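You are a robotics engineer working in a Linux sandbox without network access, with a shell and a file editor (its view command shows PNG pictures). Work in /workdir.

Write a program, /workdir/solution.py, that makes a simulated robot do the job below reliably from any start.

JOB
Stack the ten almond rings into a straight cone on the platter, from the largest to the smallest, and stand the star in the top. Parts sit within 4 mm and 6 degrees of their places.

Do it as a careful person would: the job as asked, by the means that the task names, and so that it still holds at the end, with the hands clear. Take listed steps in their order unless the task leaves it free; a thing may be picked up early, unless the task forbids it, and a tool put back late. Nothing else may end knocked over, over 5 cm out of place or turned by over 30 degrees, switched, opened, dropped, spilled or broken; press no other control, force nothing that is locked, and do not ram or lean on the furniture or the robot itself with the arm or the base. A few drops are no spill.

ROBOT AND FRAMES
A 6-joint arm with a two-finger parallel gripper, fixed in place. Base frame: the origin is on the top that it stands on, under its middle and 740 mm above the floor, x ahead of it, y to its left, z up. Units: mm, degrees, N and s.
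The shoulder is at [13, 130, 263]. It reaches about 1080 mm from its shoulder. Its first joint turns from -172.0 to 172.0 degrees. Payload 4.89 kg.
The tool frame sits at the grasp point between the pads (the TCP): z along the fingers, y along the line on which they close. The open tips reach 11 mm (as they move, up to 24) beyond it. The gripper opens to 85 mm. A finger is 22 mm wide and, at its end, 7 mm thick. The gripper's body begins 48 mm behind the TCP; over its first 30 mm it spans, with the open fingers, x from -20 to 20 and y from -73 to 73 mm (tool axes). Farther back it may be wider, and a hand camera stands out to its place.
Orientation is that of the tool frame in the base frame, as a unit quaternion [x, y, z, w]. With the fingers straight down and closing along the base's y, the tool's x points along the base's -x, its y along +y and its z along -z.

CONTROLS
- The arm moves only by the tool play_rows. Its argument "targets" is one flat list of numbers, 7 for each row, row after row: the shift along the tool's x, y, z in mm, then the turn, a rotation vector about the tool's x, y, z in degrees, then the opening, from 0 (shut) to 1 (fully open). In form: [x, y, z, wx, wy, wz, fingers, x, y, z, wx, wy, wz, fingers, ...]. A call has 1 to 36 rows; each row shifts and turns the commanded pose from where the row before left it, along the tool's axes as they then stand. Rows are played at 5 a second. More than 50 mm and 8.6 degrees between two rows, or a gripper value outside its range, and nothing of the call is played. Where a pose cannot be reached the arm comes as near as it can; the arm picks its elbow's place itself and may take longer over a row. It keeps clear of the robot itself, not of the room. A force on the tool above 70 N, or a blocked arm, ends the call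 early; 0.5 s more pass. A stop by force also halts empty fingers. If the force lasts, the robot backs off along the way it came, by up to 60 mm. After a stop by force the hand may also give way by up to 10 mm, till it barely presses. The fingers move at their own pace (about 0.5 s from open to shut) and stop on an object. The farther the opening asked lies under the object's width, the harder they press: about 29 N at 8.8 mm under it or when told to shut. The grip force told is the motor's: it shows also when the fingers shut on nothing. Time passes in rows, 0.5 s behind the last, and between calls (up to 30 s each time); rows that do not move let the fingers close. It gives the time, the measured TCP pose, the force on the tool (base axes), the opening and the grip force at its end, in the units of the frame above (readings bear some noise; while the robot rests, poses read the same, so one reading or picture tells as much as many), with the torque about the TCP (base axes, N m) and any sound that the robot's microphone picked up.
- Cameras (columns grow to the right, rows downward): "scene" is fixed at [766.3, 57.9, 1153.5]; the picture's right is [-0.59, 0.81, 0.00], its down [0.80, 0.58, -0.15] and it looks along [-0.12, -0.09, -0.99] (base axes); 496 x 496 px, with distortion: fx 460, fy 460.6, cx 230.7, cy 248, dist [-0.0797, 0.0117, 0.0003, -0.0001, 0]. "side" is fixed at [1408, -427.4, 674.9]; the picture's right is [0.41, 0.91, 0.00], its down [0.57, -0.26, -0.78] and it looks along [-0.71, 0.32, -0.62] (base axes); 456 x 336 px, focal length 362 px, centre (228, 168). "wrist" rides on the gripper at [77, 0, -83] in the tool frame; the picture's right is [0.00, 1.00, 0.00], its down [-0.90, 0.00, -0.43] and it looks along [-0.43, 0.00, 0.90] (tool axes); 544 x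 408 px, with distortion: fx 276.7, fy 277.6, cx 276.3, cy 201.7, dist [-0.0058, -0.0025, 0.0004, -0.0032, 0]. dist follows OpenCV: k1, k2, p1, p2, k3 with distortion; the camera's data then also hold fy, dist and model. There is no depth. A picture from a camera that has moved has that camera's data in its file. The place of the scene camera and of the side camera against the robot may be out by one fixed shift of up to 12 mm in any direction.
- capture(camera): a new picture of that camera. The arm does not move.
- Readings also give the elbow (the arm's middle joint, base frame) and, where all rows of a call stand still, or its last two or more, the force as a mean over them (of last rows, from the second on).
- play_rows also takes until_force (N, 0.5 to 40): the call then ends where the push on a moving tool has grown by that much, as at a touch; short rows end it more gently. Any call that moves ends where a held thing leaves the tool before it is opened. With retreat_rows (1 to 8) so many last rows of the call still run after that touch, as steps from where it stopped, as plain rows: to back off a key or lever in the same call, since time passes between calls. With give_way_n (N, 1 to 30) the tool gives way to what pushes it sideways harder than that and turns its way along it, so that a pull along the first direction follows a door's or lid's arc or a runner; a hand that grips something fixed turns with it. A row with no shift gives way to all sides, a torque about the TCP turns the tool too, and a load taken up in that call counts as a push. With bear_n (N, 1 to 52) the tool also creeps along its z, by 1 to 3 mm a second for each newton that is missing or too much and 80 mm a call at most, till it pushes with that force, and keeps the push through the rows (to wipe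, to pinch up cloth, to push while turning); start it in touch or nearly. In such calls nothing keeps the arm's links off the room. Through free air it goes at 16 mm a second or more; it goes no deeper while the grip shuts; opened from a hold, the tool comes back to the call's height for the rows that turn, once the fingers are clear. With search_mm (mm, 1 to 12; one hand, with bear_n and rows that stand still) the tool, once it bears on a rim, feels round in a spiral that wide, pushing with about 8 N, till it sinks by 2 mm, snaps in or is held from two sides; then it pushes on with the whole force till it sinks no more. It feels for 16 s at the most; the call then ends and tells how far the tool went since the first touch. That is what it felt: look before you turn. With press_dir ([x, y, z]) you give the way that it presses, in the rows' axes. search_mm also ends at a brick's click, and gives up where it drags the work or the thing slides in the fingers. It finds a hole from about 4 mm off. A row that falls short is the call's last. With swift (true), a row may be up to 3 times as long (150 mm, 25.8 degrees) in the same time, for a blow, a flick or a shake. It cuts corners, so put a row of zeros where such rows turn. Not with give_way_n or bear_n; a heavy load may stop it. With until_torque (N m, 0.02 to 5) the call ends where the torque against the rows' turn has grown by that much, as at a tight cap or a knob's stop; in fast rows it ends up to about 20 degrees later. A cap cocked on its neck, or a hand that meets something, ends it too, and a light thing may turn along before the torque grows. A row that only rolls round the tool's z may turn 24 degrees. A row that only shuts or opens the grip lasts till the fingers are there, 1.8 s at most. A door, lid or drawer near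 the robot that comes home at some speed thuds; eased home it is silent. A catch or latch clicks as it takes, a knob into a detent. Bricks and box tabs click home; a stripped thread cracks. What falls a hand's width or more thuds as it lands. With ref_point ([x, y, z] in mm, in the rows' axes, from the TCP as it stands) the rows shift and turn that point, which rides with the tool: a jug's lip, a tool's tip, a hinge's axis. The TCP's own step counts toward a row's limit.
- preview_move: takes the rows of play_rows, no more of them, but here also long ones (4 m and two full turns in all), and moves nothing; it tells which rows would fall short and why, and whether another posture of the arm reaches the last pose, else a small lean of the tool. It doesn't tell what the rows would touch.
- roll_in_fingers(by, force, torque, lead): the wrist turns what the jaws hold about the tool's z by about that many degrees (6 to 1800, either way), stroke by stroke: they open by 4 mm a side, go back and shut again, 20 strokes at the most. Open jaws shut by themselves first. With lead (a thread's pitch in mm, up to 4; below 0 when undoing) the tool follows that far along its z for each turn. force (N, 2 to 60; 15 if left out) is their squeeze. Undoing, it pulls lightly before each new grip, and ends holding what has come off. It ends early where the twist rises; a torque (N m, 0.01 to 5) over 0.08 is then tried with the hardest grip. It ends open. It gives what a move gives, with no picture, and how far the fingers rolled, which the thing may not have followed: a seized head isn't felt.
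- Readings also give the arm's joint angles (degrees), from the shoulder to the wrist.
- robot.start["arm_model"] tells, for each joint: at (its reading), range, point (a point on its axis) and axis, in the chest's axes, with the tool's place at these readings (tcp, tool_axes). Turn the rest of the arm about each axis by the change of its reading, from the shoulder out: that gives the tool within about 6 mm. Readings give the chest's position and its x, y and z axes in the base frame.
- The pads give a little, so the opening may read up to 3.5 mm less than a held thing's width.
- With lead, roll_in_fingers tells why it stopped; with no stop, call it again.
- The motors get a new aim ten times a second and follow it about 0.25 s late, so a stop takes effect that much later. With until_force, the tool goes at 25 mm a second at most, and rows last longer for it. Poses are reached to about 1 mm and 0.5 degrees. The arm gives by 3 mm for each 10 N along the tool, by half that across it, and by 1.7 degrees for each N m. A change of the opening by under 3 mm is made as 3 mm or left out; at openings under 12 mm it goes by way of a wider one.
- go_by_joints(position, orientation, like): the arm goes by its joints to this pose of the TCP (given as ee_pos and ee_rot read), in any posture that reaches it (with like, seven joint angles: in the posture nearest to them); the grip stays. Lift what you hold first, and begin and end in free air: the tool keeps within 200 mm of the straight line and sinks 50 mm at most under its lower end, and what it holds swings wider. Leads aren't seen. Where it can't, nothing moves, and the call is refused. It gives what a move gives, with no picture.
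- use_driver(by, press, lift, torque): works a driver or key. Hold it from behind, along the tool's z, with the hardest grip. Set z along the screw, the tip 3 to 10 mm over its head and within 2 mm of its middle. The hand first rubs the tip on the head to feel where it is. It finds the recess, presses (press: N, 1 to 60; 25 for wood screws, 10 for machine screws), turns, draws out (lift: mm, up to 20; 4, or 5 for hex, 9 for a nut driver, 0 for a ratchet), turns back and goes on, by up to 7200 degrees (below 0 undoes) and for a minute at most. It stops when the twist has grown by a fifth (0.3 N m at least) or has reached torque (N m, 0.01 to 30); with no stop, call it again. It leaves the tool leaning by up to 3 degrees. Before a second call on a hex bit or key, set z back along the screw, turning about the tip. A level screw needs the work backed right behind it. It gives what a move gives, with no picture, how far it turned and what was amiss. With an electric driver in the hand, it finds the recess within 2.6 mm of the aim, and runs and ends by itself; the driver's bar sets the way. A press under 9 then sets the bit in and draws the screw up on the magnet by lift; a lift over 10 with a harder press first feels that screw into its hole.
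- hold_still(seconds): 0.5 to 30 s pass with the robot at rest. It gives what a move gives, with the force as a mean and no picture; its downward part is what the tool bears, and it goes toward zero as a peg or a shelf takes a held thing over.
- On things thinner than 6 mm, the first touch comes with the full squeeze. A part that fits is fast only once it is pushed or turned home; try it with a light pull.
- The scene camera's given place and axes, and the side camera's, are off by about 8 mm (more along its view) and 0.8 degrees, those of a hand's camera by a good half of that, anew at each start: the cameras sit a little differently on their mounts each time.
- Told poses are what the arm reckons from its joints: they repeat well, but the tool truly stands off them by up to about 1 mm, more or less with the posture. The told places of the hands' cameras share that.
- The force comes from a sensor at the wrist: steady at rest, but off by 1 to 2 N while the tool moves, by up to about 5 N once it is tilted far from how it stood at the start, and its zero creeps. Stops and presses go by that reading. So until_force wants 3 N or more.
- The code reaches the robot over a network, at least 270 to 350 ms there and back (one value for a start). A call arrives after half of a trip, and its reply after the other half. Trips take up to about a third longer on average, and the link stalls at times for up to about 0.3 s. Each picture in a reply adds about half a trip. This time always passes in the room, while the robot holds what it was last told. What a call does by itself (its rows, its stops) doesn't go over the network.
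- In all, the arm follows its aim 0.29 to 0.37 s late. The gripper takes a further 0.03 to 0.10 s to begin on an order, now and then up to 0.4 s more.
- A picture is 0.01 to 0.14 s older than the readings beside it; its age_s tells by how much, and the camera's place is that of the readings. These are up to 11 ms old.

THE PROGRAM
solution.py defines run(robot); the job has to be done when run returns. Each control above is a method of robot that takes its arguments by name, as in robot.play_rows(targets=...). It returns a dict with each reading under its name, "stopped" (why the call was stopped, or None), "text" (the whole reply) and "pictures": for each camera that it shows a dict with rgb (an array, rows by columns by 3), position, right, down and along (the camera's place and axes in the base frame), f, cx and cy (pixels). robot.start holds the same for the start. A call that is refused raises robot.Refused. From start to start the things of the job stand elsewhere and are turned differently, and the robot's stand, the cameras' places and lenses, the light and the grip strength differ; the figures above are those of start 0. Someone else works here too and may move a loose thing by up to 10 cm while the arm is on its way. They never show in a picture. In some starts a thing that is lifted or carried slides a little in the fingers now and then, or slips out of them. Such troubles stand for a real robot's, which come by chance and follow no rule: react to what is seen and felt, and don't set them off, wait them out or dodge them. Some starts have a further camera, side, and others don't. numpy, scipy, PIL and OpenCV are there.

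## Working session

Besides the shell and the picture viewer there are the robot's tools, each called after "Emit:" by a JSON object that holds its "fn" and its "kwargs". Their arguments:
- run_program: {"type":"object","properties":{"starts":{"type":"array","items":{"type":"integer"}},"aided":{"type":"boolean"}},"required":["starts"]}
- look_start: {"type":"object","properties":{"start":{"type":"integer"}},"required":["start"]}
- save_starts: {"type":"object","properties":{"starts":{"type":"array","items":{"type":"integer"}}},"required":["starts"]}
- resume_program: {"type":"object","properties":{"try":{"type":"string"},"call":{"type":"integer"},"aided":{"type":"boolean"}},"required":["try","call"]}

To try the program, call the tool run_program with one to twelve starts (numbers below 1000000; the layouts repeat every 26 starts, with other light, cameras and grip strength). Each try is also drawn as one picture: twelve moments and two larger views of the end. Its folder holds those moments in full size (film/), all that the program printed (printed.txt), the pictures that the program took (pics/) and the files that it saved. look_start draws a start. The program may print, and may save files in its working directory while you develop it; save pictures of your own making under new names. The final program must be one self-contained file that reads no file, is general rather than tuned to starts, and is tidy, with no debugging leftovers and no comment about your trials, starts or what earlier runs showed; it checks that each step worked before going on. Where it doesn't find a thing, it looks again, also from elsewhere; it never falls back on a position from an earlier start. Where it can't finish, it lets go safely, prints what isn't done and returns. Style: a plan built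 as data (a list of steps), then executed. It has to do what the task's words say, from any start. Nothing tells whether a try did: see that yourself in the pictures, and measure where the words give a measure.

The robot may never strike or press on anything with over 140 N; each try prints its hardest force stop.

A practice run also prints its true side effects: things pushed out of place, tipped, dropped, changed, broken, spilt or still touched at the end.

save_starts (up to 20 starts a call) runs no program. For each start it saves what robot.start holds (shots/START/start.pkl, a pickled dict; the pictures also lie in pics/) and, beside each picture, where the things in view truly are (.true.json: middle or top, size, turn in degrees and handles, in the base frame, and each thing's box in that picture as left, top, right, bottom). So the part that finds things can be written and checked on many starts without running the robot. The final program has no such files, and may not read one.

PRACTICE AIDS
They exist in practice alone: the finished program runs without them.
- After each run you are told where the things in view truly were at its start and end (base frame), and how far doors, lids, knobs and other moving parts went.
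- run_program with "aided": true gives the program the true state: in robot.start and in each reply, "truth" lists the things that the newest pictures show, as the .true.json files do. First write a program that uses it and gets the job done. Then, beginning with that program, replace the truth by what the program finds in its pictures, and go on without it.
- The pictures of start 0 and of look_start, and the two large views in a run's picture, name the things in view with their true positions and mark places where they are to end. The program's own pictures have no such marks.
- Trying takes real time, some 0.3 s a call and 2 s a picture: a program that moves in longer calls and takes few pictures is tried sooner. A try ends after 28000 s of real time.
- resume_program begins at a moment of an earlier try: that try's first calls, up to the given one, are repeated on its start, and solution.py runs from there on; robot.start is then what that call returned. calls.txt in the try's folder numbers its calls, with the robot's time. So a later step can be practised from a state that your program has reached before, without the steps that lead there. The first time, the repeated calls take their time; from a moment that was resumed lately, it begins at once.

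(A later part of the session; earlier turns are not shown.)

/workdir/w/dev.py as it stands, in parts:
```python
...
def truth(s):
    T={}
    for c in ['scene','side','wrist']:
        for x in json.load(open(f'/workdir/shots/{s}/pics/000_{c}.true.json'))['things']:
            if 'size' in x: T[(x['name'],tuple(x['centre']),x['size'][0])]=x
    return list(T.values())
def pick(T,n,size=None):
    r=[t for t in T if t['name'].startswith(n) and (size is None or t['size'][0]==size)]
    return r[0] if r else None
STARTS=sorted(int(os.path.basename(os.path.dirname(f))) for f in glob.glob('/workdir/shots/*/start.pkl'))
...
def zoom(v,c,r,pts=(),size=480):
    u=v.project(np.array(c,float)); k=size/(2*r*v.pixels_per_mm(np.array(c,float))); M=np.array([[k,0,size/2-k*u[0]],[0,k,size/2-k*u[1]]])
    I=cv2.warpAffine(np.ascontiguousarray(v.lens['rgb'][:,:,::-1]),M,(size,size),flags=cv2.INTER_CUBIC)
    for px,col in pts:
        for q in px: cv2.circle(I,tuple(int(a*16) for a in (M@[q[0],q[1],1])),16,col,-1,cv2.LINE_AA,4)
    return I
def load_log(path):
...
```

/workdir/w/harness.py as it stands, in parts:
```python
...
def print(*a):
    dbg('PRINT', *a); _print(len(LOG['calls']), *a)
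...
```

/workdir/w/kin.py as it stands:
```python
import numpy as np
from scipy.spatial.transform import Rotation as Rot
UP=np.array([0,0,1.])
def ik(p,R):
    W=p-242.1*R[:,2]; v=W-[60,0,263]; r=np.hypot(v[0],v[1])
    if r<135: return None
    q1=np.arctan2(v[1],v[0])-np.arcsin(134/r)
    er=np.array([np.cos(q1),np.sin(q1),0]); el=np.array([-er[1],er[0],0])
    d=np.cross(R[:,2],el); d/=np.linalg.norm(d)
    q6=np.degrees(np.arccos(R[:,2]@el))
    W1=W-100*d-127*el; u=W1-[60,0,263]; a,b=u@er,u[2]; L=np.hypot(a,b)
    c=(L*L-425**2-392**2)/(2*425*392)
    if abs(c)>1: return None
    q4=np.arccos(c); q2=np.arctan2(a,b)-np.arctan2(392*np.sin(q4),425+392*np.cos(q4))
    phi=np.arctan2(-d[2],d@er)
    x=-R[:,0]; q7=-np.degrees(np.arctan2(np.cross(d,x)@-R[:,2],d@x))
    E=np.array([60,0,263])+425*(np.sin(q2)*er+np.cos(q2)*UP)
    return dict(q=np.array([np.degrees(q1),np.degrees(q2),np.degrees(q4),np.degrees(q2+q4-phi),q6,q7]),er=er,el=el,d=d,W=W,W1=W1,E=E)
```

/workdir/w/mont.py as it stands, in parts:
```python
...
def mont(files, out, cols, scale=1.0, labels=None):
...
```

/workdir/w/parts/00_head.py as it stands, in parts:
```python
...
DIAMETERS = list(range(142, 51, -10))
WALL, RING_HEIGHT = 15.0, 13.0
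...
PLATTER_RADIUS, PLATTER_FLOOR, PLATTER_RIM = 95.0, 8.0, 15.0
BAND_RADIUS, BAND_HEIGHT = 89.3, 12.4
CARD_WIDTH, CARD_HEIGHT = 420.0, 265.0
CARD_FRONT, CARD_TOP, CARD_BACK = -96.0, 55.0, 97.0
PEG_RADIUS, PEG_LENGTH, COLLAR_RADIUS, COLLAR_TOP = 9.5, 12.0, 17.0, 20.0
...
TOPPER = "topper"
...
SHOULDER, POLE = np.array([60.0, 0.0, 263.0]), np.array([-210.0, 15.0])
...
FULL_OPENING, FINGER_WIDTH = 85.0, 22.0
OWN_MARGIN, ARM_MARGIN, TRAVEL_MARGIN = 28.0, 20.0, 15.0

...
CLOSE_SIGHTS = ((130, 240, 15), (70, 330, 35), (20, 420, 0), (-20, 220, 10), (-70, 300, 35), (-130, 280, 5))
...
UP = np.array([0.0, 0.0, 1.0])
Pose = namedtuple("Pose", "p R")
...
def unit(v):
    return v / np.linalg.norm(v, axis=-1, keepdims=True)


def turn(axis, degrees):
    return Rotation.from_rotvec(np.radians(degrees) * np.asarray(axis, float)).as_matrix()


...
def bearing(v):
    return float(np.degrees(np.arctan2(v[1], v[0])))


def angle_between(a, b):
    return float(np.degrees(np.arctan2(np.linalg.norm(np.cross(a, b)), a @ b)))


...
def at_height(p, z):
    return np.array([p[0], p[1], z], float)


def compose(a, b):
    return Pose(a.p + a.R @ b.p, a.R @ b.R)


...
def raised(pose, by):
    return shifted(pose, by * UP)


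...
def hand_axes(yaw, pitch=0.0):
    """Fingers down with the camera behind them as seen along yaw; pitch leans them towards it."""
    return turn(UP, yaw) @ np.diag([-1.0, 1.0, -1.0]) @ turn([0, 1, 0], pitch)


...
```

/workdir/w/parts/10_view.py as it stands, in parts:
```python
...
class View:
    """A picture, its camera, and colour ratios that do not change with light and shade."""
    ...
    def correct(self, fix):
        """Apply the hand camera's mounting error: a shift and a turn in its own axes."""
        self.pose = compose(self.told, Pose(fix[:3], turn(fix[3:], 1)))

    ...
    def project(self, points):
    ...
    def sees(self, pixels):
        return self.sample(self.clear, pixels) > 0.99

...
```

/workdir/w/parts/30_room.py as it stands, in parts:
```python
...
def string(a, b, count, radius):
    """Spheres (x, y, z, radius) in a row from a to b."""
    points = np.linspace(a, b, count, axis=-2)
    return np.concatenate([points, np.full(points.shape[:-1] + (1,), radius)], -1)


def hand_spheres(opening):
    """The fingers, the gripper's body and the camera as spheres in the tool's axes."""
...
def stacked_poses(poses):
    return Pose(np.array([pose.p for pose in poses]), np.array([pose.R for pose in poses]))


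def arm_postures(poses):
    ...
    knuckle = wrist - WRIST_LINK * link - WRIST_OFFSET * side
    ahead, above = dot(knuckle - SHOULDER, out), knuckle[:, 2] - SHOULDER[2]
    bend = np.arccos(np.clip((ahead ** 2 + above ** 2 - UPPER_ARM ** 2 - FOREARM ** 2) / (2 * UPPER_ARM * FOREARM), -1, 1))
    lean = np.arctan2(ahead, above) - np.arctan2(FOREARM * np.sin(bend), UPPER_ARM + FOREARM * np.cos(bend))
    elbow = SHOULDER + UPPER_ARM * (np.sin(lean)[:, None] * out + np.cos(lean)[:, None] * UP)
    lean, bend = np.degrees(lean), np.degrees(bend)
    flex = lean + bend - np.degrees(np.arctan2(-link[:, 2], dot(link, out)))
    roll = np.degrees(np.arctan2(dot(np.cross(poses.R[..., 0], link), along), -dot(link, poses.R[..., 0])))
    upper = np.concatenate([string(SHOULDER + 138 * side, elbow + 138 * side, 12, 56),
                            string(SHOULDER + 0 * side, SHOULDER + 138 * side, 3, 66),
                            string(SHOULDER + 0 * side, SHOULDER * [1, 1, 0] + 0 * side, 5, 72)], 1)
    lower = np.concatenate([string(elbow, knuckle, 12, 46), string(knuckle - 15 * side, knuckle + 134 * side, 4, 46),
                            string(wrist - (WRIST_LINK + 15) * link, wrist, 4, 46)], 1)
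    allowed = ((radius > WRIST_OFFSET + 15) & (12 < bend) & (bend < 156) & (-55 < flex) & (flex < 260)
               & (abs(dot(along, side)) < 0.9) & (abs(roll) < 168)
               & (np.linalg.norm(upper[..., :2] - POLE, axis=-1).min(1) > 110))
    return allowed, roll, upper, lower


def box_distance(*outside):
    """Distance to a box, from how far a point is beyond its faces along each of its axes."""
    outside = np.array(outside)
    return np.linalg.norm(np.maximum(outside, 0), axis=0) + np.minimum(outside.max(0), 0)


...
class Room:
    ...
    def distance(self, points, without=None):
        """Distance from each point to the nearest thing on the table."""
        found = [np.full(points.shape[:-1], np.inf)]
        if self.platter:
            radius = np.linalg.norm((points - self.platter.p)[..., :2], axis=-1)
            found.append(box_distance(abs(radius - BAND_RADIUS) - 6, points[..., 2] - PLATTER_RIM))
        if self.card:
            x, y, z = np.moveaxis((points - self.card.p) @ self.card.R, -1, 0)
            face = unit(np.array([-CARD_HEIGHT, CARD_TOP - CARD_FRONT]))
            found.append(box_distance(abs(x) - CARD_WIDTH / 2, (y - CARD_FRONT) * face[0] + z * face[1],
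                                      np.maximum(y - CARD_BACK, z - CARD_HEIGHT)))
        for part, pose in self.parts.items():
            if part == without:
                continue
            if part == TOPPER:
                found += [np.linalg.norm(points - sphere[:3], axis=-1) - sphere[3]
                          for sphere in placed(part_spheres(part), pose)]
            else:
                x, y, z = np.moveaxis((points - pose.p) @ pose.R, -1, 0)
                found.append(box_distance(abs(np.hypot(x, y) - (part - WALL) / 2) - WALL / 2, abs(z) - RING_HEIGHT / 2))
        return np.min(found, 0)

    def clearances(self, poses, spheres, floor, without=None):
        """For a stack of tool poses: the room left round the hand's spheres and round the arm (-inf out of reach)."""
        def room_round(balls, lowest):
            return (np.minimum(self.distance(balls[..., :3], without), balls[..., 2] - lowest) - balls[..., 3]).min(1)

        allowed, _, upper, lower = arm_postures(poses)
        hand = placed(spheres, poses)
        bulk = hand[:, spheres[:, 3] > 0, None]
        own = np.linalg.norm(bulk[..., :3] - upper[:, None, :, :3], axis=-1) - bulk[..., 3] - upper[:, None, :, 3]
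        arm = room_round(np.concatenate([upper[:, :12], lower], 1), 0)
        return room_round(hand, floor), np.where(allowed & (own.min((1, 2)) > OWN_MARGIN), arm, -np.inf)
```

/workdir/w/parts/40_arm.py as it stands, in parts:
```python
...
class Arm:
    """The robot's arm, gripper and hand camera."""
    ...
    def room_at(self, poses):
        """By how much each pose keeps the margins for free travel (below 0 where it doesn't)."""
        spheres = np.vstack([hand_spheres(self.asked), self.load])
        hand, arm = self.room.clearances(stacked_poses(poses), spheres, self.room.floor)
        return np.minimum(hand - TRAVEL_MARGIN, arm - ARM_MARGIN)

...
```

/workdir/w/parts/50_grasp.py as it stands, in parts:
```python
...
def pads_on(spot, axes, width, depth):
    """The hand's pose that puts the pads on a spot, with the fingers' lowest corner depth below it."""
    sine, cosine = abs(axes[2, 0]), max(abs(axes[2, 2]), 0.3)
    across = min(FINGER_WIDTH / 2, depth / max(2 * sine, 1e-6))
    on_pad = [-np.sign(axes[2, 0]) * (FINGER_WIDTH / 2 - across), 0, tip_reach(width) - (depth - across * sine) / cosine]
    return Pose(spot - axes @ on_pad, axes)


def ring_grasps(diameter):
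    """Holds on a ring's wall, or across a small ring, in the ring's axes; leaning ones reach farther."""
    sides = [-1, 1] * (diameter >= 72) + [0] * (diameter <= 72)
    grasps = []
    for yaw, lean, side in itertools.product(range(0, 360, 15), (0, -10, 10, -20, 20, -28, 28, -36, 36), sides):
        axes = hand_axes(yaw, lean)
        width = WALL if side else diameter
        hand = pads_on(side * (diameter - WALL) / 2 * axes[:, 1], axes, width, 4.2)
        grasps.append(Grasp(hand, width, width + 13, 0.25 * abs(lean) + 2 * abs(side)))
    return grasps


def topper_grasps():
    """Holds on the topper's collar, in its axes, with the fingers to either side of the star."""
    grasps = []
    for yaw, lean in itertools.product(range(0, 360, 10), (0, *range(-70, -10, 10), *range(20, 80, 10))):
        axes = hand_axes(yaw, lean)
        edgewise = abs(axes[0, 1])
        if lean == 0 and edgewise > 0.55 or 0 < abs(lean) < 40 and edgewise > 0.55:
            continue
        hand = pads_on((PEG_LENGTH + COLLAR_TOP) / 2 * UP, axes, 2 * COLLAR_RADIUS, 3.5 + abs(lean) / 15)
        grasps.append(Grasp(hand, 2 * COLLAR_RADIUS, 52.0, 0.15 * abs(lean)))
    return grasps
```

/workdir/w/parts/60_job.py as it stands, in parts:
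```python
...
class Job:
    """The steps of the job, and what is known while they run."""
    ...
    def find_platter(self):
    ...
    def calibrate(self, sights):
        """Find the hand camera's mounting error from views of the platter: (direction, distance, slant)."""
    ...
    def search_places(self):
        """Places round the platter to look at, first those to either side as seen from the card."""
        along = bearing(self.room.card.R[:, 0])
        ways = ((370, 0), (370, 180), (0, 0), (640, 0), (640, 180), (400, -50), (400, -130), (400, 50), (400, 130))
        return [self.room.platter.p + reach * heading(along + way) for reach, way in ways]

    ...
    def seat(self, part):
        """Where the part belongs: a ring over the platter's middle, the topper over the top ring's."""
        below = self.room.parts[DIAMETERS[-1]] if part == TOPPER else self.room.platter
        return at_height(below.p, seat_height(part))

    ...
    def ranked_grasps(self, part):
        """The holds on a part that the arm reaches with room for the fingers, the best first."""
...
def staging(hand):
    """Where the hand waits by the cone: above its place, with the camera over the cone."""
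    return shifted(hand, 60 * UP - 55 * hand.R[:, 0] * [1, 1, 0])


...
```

```bash
cd /workdir; head -8 runs/009_start52/dbg.txt; cat >> w/dev.py <<'E'
def true_room(T,room):
    pl=at_height(pick(T,'red')['centre'],0); room.platter=Pose(pl,np.eye(3)); room.floor=32.
    L=pick(T,'lea')
    if L: room.card=Pose(at_height(L['centre'],0),turn(UP,L['yaw']))
    for D in DIAMETERS:
        t=pick(T,'alm',D)
        if t: room.parts[D]=Pose(at_height(t['centre'],10.5),np.eye(3))
    room.parts[TOPPER]=true_topper(pick(T,'star'))
def true_topper(t):
    R=turn(UP,t['yaw'])@turn([1,0,0],t['tilt']); return Pose(np.array(t['centre'])-33*R[:,2],R)
class FakeRobot:
    Refused=ValueError
    def __init__(s,p=(450,100,400)):
        s.P=Pose(np.array(p,float),hand_axes(0)); s.o=85.; s.start=s.read(); s.rows=0
    def read(s): return dict(ee_pos=s.P.p,ee_rot=Rotation.from_matrix(s.P.R).as_quat(),opening=s.o,grasp_force=12.,stopped=None,force=[0,0,0])
    def play_rows(s,targets,**k):
        for r in np.reshape(targets,(-1,7)):
            assert np.linalg.norm(r[:3])<=50 and np.linalg.norm(r[3:6])<=8.6,r
            s.P=compose(s.P,Pose(r[:3],turn(r[3:6],1))); s.o=r[6]*85; s.rows+=1
        return s.read()
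E
cat > w/t9.py <<'E'
exec(open('/workdir/w/dev.py').read())
T,V=load_log('runs/008_start53/log.pkl'); job=Job(FakeRobot()); true_room(T,job.room)
G=job.ranked_grasps(142); print(len(G))
g=G[0]; hands=[compose(Pose(job.seat(142), turn(UP, yaw)), g.hand) for yaw in range(0, 360, 45)]
print(job.room.clearances(stacked_poses(hands), hand_spheres(g.opening), 0.0, 142), job.arm.room_at([staging(h) for h in hands]))
E
python3 w/t9.py
```

```text
13 cal [-4.0 6.0 9.4 -0.08 -0.13 -0.23] [533.1 -135.2 -0.06] [0.09 0.10 0.04 0.07 0.06]
25 cal [-4.0 6.8 9.5 -0.07 -0.15 0.09] [533.7 -135.1 -0.16] [0.13 0.10 0.04 0.14 0.08 0.13]
29 map [52, 132, 82, 102, 122, 'topper', 142, 62, 92, 112, 72]
31 meas 142 <[759.5 -406.6 9.9] t0.7 s0.95 v1.00>
31 PRINT stack the 142 mm ring: there is no way to grip it
34 meas 142 <[759.5 -406.4 10.0] t0.5 s0.94 v1.00>
34 PRINT stack the 142 mm ring: there is no way to grip it
37 meas 142 <[759.6 -406.6 10.0] t0.8 s0.93 v1.00>
181
(array([-2.41, -2.41, -2.41, -2.41, -2.41, -2.41, -2.41, -2.41]), array([123.54,  89.6 ,  48.49,  25.16,   -inf,  64.62, 105.  , 129.67])) [36.7 36.7 36.7 36.7 -inf 36.7 36.7 36.7]
```

```bash
cd /workdir; python3 - <<'E'
p='/workdir/w/parts/30_room.py'; s=open(p).read()
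s=s.replace("abs(radius - BAND_RADIUS) - 6,","abs(radius - PLATTER_RADIUS + 4.5) - 4.5,")
open(p,'w').write(s)
p='/workdir/w/parts/50_grasp.py'; s=open(p).read()
s=s.replace("width + 13,","width + 12,").replace("52.0, 0.15","56.0, 0.15")
open(p,'w').write(s)
E
cat >> w/dev.py <<'E'
CARDS={0:(368,-348,133),12:(500,267,41)}
def layout(l):
    T={}
    for s in (l+26,l):
        if s in STARTS:
            for t in truth(s): T[(t['name'],t['size'][0])]=t
    T=list(T.values())
    if not pick(T,'lea'):
        pl=np.array(pick(T,'red')['centre']); x,y,yaw=CARDS.get(l,(pl[0]-185,pl[1]-185,135))
        T.append(dict(name='leaflet',centre=[x,y,133],yaw=yaw,size=[420]))
    return T
E
cat > w/ksim.py <<'E'
exec(open('/workdir/w/dev.py').read())
Arm.picture=lambda s:None
def ksim(l):
    T=layout(l); rb=FakeRobot(); job=Job(rb); true_room(T,job.room); out=[]; t0=time.time()
    job.track_platter=lambda v:None; job.measure_in_hand=lambda v:None
    def tr(f,*a):
        try: f(*a); return True
        except Trouble as e: out.append('!%s'%e); job.held=None; job.arm.load=np.zeros((0,4)); rb.P=Pose(np.array([450,100,400.]),hand_axes(0)); job.arm.reading=rb.read()
    pl=job.room.platter.p
    for yaw,d,sl in CLOSE_SIGHTS: tr(job.arm.look,pl,d,sl,bearing(pl-SHOULDER)+yaw)
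    for p in job.search_places()[:2]: tr(job.arm.look,p,480,10,bearing(p-SHOULDER))
    for part in DIAMETERS+[TOPPER]:
        if part not in job.room.parts: job.room.parts[part]=Pose(job.seat(part),np.eye(3)); out.append('?'); continue
        P=job.room.parts[part]
        if part==TOPPER: tr(job.look_round,P.p+22*UP,175,30,(0,70,140))
        else: tr(job.arm.look,P.p,250,15)
        if tr(job.pick,part,[]):
            lean=angle_between(job.held.grasp.hand.R[:,2],-UP)
            out.append('%s%s%s'%(part,'' if job.held.grasp.width==WALL else 'a','/%.0f'%lean if lean>1 else '')); tr(job.place)
        job.room.parts[part]=Pose(job.seat(part),np.eye(3))
        tr(job.arm.look,pl,300,0)
    print(l,' '.join(out),'rows',rb.rows,'%.1fs'%(time.time()-t0))
for l in (map(int,sys.argv[1:]) if sys.argv[1:] else range(26)): ksim(l)
E
python3 w/ksim.py
```

```text
0 142 132/20 122 112 102 92 82 72a/10 62a 52a/28 !no free way for the arm rows 946 2.5s
1 142 132 122 112 102 92 82 72/36 62a 52a/10 toppera/40 rows 1057 2.4s
2 142 132 122 112 102 92 82 72a 62a/10 52a/10 toppera/40 rows 1058 2.4s
3 142 132 122 112 102 92 82 72a 62a 52a/10 !no free way for the arm rows 963 2.5s
4 142 132 122 112 102 92 82 72a/10 62a 52a !no free way for the arm rows 954 2.5s
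5 142 132/20 122 112 102 92 82 72a 62a 52a/28 !no free way for the arm rows 946 2.5s
6 142 132/20 122 112 102 92 82 72a 62a 52a/20 toppera/40 rows 1057 2.6s
7 142 132 122 112 102 92 82 72a 62a 52a/10 !no free way for the arm rows 957 2.5s
8 142 132/10 122 112 102 92 82 72 62a 52a/20 !no free way for the arm rows 942 2.3s
9 142 132 122 112 102 92 82 72a 62a 52a !there is no way to grip it rows 939 2.2s
10 142 132 122 112 102 92 82 72/10 62a 52a/10 toppera/40 rows 1044 2.2s
11 142 132/20 122 112 102 92 82 72 62a 52a/20 toppera/40 rows 1057 2.3s
12 142 132 122 112 102 92 82 72a 62a 52a !there is no way to grip it rows 919 2.2s
13 142 132 122 112 102 92 82 72a 62a 52a/10 !no free way for the arm rows 966 2.2s
14 142 132 122 112 102 92 82 72a 62a 52a/10 !no free way for the arm rows 967 2.2s
15 142 132 122 112 102 92 82 72a 62a 52a/10 !no free way for the arm rows 953 2.3s
16 142 132/10 122 112 102 92 82 72 62a/10 52a/20 !no free way for the arm rows 953 2.3s
17 142 132 122 112 102 92 82 72/36 62a 52a !no free way for the arm rows 950 2.3s
18 142 132 122 112 102 92 82 72a 62a 52a/20 !no free way for the arm rows 965 2.3s
19 142 132 122 112 102 92 82 72 62a/10 52a/10 !no free way for the arm rows 954 2.3s
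20 142 132 122 112 102 92 82 72a 62a 52a/10 !no free way for the arm rows 957 2.3s
21 142 132 122 112 102 92 82 72/10 62a/10 52a toppera/40 rows 1054 2.2s
22 142 132/20 122 112 102/10 92 82 72a 62a 52a/20 !no free way for the arm rows 965 2.2s
23 142 132 122 112 102 92 82 72 62a 52a/10 !no free way for the arm rows 972 2.3s
24 142 132 122 112/10 102/10 92 82 72/10 62a/10 52a !no free way for the arm rows 955 2.3s
25 142 132/10 122 112 102 92 82 72a 62a 52a/20 !no free way for the arm rows 956 2.4s
```

```bash
cd /workdir; cat > w/t9.py <<'E'
exec(open('/workdir/w/dev.py').read())
import kin
for l,part in ((1,72),(17,72),(9,TOPPER),(12,TOPPER)):
    T=layout(l); job=Job(FakeRobot()); true_room(T,job.room); P=job.room.parts[part]; print(l,P.p,P.R[:,2],P.R[:,0],pick(T,'lea')['centre'])
    rows=[]
    if part==72: G=[Pose(P.p+pads_on(0*UP,hand_axes(y,le),72,4.2).p,hand_axes(y,le)) for y in range(0,360,5) for le in range(-50,51,2)]
    else: G=[Pose(P.p+P.R[:,2]*16-15*hand_axes(y,le)[:,2],hand_axes(y,le)) for y in range(0,360,5) for le in range(-70,71,2)]
    S=stacked_poses(G); h,a=job.room.clearances(S,hand_spheres(60),-8,part); h2,a2=job.room.clearances(raised(S,48),hand_spheres(60),-8,part)
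    lean=np.array([angle_between(g.R[:,2],-UP) for g in G]).round()
    for le in sorted(set(lean))[::2]:
        m=np.flatnonzero((lean==le)&np.isfinite(a)&np.isfinite(a2))
        if len(m):
            k=m[np.argmax(a[m])]; ys=sorted({int(bearing(G[j].R[:,2])) for j in m if a[j]>15})
            print('  lean',le,'n',len(m),'best arm clr %.0f %.0f'%(a[k],a2[k]),'hand %.0f'%h[k],'dir',ys[:1],ys[-1:],kin.ik(*G[k])['q'].round())
E
python3 w/t9.py
```

```text
1 [1078.  -201.    10.5] [0. 0. 1.] [1. 0. 0.] [438.0, -187.0, 133.0]
  lean 36.0 n 9 best arm clr 47 72 hand 12 dir [-19] [4] [-18.  90.  14. 140.  91.   1.]
  lean 40.0 n 15 best arm clr 56 82 hand 12 dir [-30] [10] [-17.  89.  18. 148.  95.   6.]
  lean 44.0 n 18 best arm clr 60 88 hand 12 dir [-35] [10] [-17.  89.  23. 155.  95.   6.]
  lean 48.0 n 18 best arm clr 51 88 hand 11 dir [-35] [10] [-16.  90.  22. 160. 100.   9.]
17 [1070.  -208.    10.5] [0. 0. 1.] [1. 0. 0.] [416.0, -174.0, 133.0]
  lean 32.0 n 4 best arm clr 47 72 hand 12 dir [-14] [-5] [-20.  90.  13. 135.  88.  -4.]
  lean 36.0 n 13 best arm clr 61 88 hand 12 dir [-30] [10] [-18.  88.  18. 142.  94.   6.]
  lean 40.0 n 19 best arm clr 69 97 hand 12 dir [-35] [15] [-18.  87.  24. 150.  94.   5.]
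  lean 44.0 n 23 best arm clr 66 92 hand 12 dir [-40] [15] [ -15.   92.   16.  149.  107. -162.]
  lean 48.0 n 22 best arm clr 51 94 hand 12 dir [-40] [15] [ -15.   92.   18.  155.  108. -162.]
9 [989. 221.   0.] [0. 0. 1.] [-0.68  0.73  0.  ] [468.0, 220.0, 133.0]
  lean 8.0 n 8 best arm clr -36 -26 hand 19 dir [] [] [  5.  83.  15. 106.  89. -10.]
  lean 12.0 n 35 best arm clr -18 -7 hand 18 dir [] [] [  5.  78.  27. 117.  88. -10.]
  lean 16.0 n 43 best arm clr -7 4 hand 17 dir [] [] [  5.  75.  36. 126.  87. -10.]
  lean 20.0 n 47 best arm clr -1 10 hand 17 dir [] [] [  4.  73.  42. 134.  86. -10.]
  lean 24.0 n 49 best arm clr 4 14 hand 16 dir [] [] [  4.  72.  47. 141.  83. -15.]
  lean 28.0 n 51 best arm clr 6 16 hand 16 dir [] [] [  4.  71.  51. 149.  85. -10.]
  lean 32.0 n 53 best arm clr 7 18 hand 15 dir [] [] [  4.  70.  54. 156.  84. -10.]
  lean 36.0 n 53 best arm clr 7 18 hand 15 dir [] [] [  3.  70.  57. 163.  83.  -9.]
  lean 40.0 n 53 best arm clr 6 17 hand 14 dir [] [] [  2.  71.  59. 169.  79. 166.]
  lean 44.0 n 53 best arm clr 4 16 hand 14 dir [] [] [  2.  72.  61. 175.  78. 167.]
  lean 48.0 n 53 best arm clr 1 14 hand -11 dir [] [] [  2.  73.  62. 181.  76. -13.]
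  lean 52.0 n 52 best arm clr -4 11 hand -16 dir [] [] [  1.  74.  63. 187.  75. -12.]
  lean 56.0 n 51 best arm clr -9 7 hand -17 dir [] [] [  1.  75.  63. 193.  74. -11.]
  lean 60.0 n 49 best arm clr -15 3 hand -17 dir [] [] [  1.  77.  62. 198.  74. -10.]
  lean 64.0 n 48 best arm clr -24 -3 hand -24 dir [] [] [  2.  79.  61. 204.  79.  -6.]
  lean 68.0 n 37 best arm clr -34 -14 hand -32 dir [] [] [ -5.  83.  54. 198.  49. -21.]
12 [1091.16  160.31   14.98] [0.42 0.9  0.12] [-0.91  0.42  0.  ] [500, 267, 133]
  lean 40.0 n 8 best arm clr -18 -9 hand 14 dir [] [] [ -2.  91.  13. 141.  73. -21.]
  lean 44.0 n 11 best arm clr -14 -4 hand 15 dir [] [] [ -3.  91.  16. 146.  68. 155.]
  lean 48.0 n 14 best arm clr -11 -2 hand 14 dir [] [] [ -4.  93.  15. 148.  62. 151.]
  lean 52.0 n 14 best arm clr -10 -1 hand 14 dir [] [] [ -5.  93.  17. 155.  60. 153.]
  lean 56.0 n 14 best arm clr -10 -1 hand -5 dir [] [] [ -5.  94.  17. 160.  57. -25.]
  lean 60.0 n 13 best arm clr -11 -3 hand 14 dir [] [] [ -6.  97.  15. 165.  55. 157.]
  lean 64.0 n 10 best arm clr -17 -6 hand 13 dir [] [] [ -5.  98.  17. 174.  59. 163.]
  lean 68.0 n 7 best arm clr -38 -11 hand -32 dir [] [] [ -4.  99.  16. 181.  63. -12.]
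```

```bash
cd /workdir; cat > w/t7.py <<'E'
exec(open('/workdir/w/dev.py').read())
T,V=load_log('runs/008_start64/log.pkl'); st=pick(T,'star'); print(st); ims=[]
f=find_platter(V['over'][0],[560,-60],450); hv=V['over']+V['high']; fix,P,mis=calibrate(hv+V['platter'],f)
for vs in V.values():
    for v in vs:
        v.correct(fix); u=v.project(np.array(st['centre']))
        if v.sees(u[None])[0]: ims.append(zoom(v,st['centre'],110,size=400))
d=pickle.load(open('shots/12/start.pkl','rb'))
for c in ('scene','side'): ims.append(zoom(View(d['pictures'][c]),st['centre'],130,size=400))
ims.append(zoom(View(d['pictures']['side']),[500,267,133],400,size=400))
d=pickle.load(open('shots/0/start.pkl','rb'));ims.append(zoom(View(d['pictures']['side']),[368,-348,133],300,size=400))
mont(ims,'w/m1.png',4)
E
python3 w/t7.py
```

```text
{'name': 'star topper', 'centre': [1105.0, 190.0, 19.0], 'size': [42.0, 34.0, 66.0], 'yaw': 155.0, 'tilt': 83, 'foot_top_z': [-8.0, 46.0]}
```

View /workdir/w/m1.png

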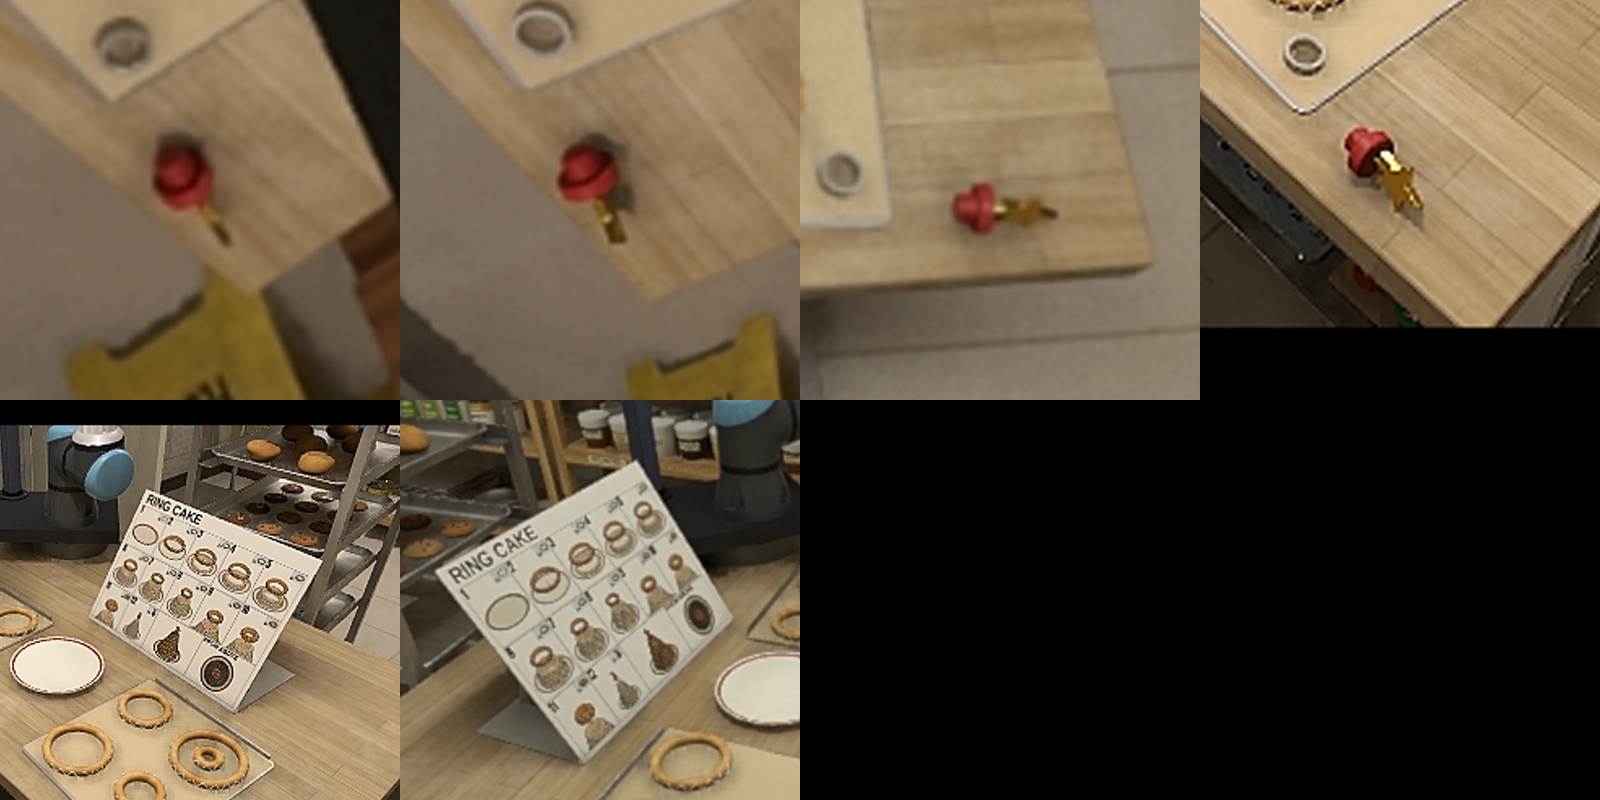

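```bash
cd /workdir; python3 - <<'E'
p='/workdir/w/parts/30_room.py'; s=open(p).read()
a=s.index("            face = unit("); b=s.index("        for part, pose in self.parts")
s=s[:a]+'''            slope = np.array([CARD_TOP - CARD_FRONT, CARD_HEIGHT])
            length, (run, rise) = np.linalg.norm(slope), unit(slope)
            up_card, off_card = (y - CARD_FRONT) * run + z * rise, (y - CARD_FRONT) * rise - z * run
            found.append(box_distance(abs(x) - CARD_WIDTH / 2, up_card - length, abs(off_card - 1) - 2))
'''+s[b:]
s=s.replace("elbow + 138 * side, 12, 56)","elbow + 138 * side, 22, 50)").replace("upper[:, :12]","upper[:, :22]")
s=s.replace("lower = np.concatenate([string(elbow, knuckle, 12, 46),","lower = np.concatenate([string(elbow + 138 * side, elbow, 5, 60), string(elbow, knuckle, 16, 42),\n                           ")
s=s.replace("axis=-1).min(1) > 110","axis=-1).min(1) > 108")
open(p,'w').write(s)
p='/workdir/w/parts/00_head.py'; s=open(p).read()
s=s.replace("CARD_FRONT, CARD_TOP, CARD_BACK = -96.0, 55.0, 97.0","CARD_FRONT, CARD_TOP = -96.0, 55.0").replace("= 28.0, 20.0, 15.0","= 32.0, 25.0, 15.0")
open(p,'w').write(s)
p='/workdir/w/dev.py'; s=open(p).read()
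s=s.replace("R=turn(UP,t['yaw'])@turn([1,0,0],t['tilt']);","R=turn(UP,t['yaw'])@turn([1,0,0],t['tilt']) if t['tilt']!=83 else turn(UP,135)@turn([1,0,0],83)@turn(UP,80);")
open(p,'w').write(s)
E
sed -i 's/for l,part in ((1,72),(17,72),(9,TOPPER),(12,TOPPER))/for l,part in ((9,TOPPER),(12,TOPPER))/; s/if a\[j\]>15/if a[j]>-12/' w/t9.py; python3 w/t9.py
```

```text
9 [989. 221.   0.] [0. 0. 1.] [-0.68  0.73  0.  ] [468.0, 220.0, 133.0]
  lean 8.0 n 8 best arm clr -20 -8 hand 19 dir [] [] [  5.  83.  15. 106.  89.  -5.]
  lean 12.0 n 35 best arm clr 4 17 hand 18 dir [-25] [50] [  5.  78.  27. 117.  89.  -5.]
  lean 16.0 n 43 best arm clr 16 30 hand 17 dir [-35] [59] [  5.  75.  35. 126.  90.   0.]
  lean 20.0 n 47 best arm clr 24 38 hand 17 dir [-45] [70] [  5.  73.  41. 134.  90.   0.]
  lean 24.0 n 49 best arm clr 29 44 hand 16 dir [-45] [70] [  6.  72.  46. 142.  92.   5.]
  lean 28.0 n 51 best arm clr 33 47 hand 16 dir [-50] [75] [  6.  71.  50. 149.  93.   5.]
  lean 32.0 n 53 best arm clr 34 50 hand 15 dir [-50] [75] [  7.  72.  52. 155.  96.  10.]
  lean 36.0 n 53 best arm clr 34 50 hand 14 dir [-50] [75] [  7.  72.  54. 161.  97.  10.]
  lean 40.0 n 53 best arm clr 33 50 hand 14 dir [-50] [75] [   8.   73.   55.  166.  102. -166.]
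  lean 44.0 n 53 best arm clr 31 49 hand 14 dir [-45] [70] [   9.   73.   56.  172.  103. -166.]
  lean 48.0 n 53 best arm clr 27 45 hand -13 dir [-45] [70] [  8.  74.  59. 180. 100.   9.]
  lean 52.0 n 52 best arm clr 21 42 hand -22 dir [-40] [65] [  8.  75.  59. 186. 100.   8.]
  lean 56.0 n 51 best arm clr 14 37 hand -20 dir [-35] [59] [ 10.  78.  57. 189. 106.  11.]
  lean 60.0 n 49 best arm clr -1 27 hand -22 dir [-25] [40] [ 13.  82.  51. 188. 118.  18.]
  lean 64.0 n 48 best arm clr -18 1 hand -24 dir [] [] [ -5.  81.  56. 192.  51. -23.]
  lean 68.0 n 37 best arm clr -33 -16 hand -32 dir [] [] [ -9.  86.  42. 162.  27. -53.]
12 [1081.84  166.84   14.98] [0.7  0.7  0.12] [-0.21  0.04  0.98] [500, 267, 133]
  lean 36.0 n 2 best arm clr -22 -14 hand 15 dir [] [] [  0.  90.  13. 139.  81. -12.]
  lean 40.0 n 11 best arm clr -12 -3 hand 15 dir [] [] [ -2.  91.  15. 140.  70. -26.]
  lean 44.0 n 14 best arm clr -8 2 hand 15 dir [24] [35] [ -4.  91.  16. 144.  64. -30.]
  lean 48.0 n 18 best arm clr -5 4 hand 14 dir [19] [40] [ -4.  91.  19. 151.  62. 151.]
  lean 52.0 n 18 best arm clr -5 5 hand 14 dir [19] [40] [ -5.  91.  21. 157.  60. 153.]
  lean 56.0 n 18 best arm clr -5 6 hand -5 dir [24] [40] [ -6.  95.  16. 156.  53. -30.]
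  lean 60.0 n 15 best arm clr -7 4 hand 14 dir [29] [40] [ -6.  95.  19. 167.  56. 157.]
  lean 64.0 n 13 best arm clr -17 2 hand 13 dir [] [] [ -6.  98.  15. 171.  54. 159.]
  lean 68.0 n 9 best arm clr -36 -3 hand 13 dir [] [] [ -5. 100.  15. 179.  58. 165.]
```

```bash
cd /workdir; cat > w/t9.py <<'E'
exec(open('/workdir/w/dev.py').read())
import kin
T=layout(12); job=Job(FakeRobot()); true_room(T,job.room); P=job.room.parts[TOPPER]
for name,zs,w in (('collar',16,34),('peg',6,19)):
  for depth in (3,6):
    G=[pads_on(P.p+zs*P.R[:,2],hand_axes(y,-le),w,depth) for y in range(-20,70,3) for le in range(30,72,2)]
    S=stacked_poses(G); h,a=job.room.clearances(S,hand_spheres(w+16),0,TOPPER)
    for k in np.argsort(-a)[:3]: print(name,depth,'arm %.1f hand %.1f'%(a[k],h[k]),'dir %.0f lean %.0f'%(bearing(G[k].R[:,2]),angle_between(G[k].R[:,2],-UP)),kin.ik(*G[k])['q'].round())
d=pickle.load(open('shots/12/start.pkl','rb')); print(d['arm_model'])
E
python3 w/t9.py
```

```text
collar 3 arm -2.5 hand 2.4 dir 37 lean 54 [ -5.  91.  20. 157.  57. -28.]
collar 3 arm -2.6 hand 2.4 dir 40 lean 54 [ -6.  93.  17. 154.  55. -31.]
collar 3 arm -2.7 hand -2.1 dir 37 lean 56 [ -6.  92.  20. 160.  56. -27.]
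collar 6 arm -3.9 hand -0.6 dir 37 lean 54 [ -5.  92.  19. 157.  57. -28.]
collar 6 arm -3.9 hand 3.9 dir 37 lean 52 [ -5.  92.  19. 154.  58. -29.]
collar 6 arm -4.1 hand -0.6 dir 40 lean 54 [ -6.  94.  16. 153.  55. -31.]
peg 3 arm 4.7 hand 1.7 dir 40 lean 54 [ -6.  90.  24. 157.  54. -32.]
peg 3 arm 4.6 hand 1.7 dir 43 lean 54 [ -7.  91.  21. 153.  52. -35.]
peg 3 arm 4.5 hand 6.3 dir 40 lean 52 [ -6.  89.  23. 154.  55. -33.]
peg 6 arm 3.4 hand -1.3 dir 40 lean 54 [ -6.  90.  23. 157.  54. -32.]
peg 6 arm 3.4 hand 3.3 dir 40 lean 52 [ -6.  90.  23. 154.  55. -33.]
peg 6 arm 3.2 hand -1.3 dir 43 lean 54 [ -7.  92.  20. 153.  52. -35.]
{'at': [-58.55, 6.23, 0.0, 111.12, 117.35, 89.97, -58.55], 'range': [[-170.0, 170.0], [-95.0, 112.0], [0.0, 0.0], [2.0, 164.0], [-66.0, 273.0], [-170.0, 170.0], [-175.0, 175.0]], 'point': [[60.0, 0.0, 0.0], [177.7, 72.0, 0.0], [177.7, 72.0, 0.0], [90.0, -35.7, 422.5], [271.7, -332.7, 242.4], [380.0, -266.5, 242.4], [432.2, -351.8, 142.4]], 'axis': [[0.0, 0.0, 1.0], [0.8531, 0.5217, 0.0], [0.0, 0.0, 0.0], [0.8531, 0.5217, 0.0], [-0.8531, -0.5217, 0.0], [-0.5217, 0.8531, 0.0], [0.0004, 0.0002, -1.0]], 'slides': [False, False, False, False, False, False, False], 'tcp': [432.3, -351.7, 0.4], 'tool_axes': [[-1.0, 0.0, -0.0004], [0.0, 1.0, 0.0002], [0.0004, 0.0002, -1.0]]}
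```

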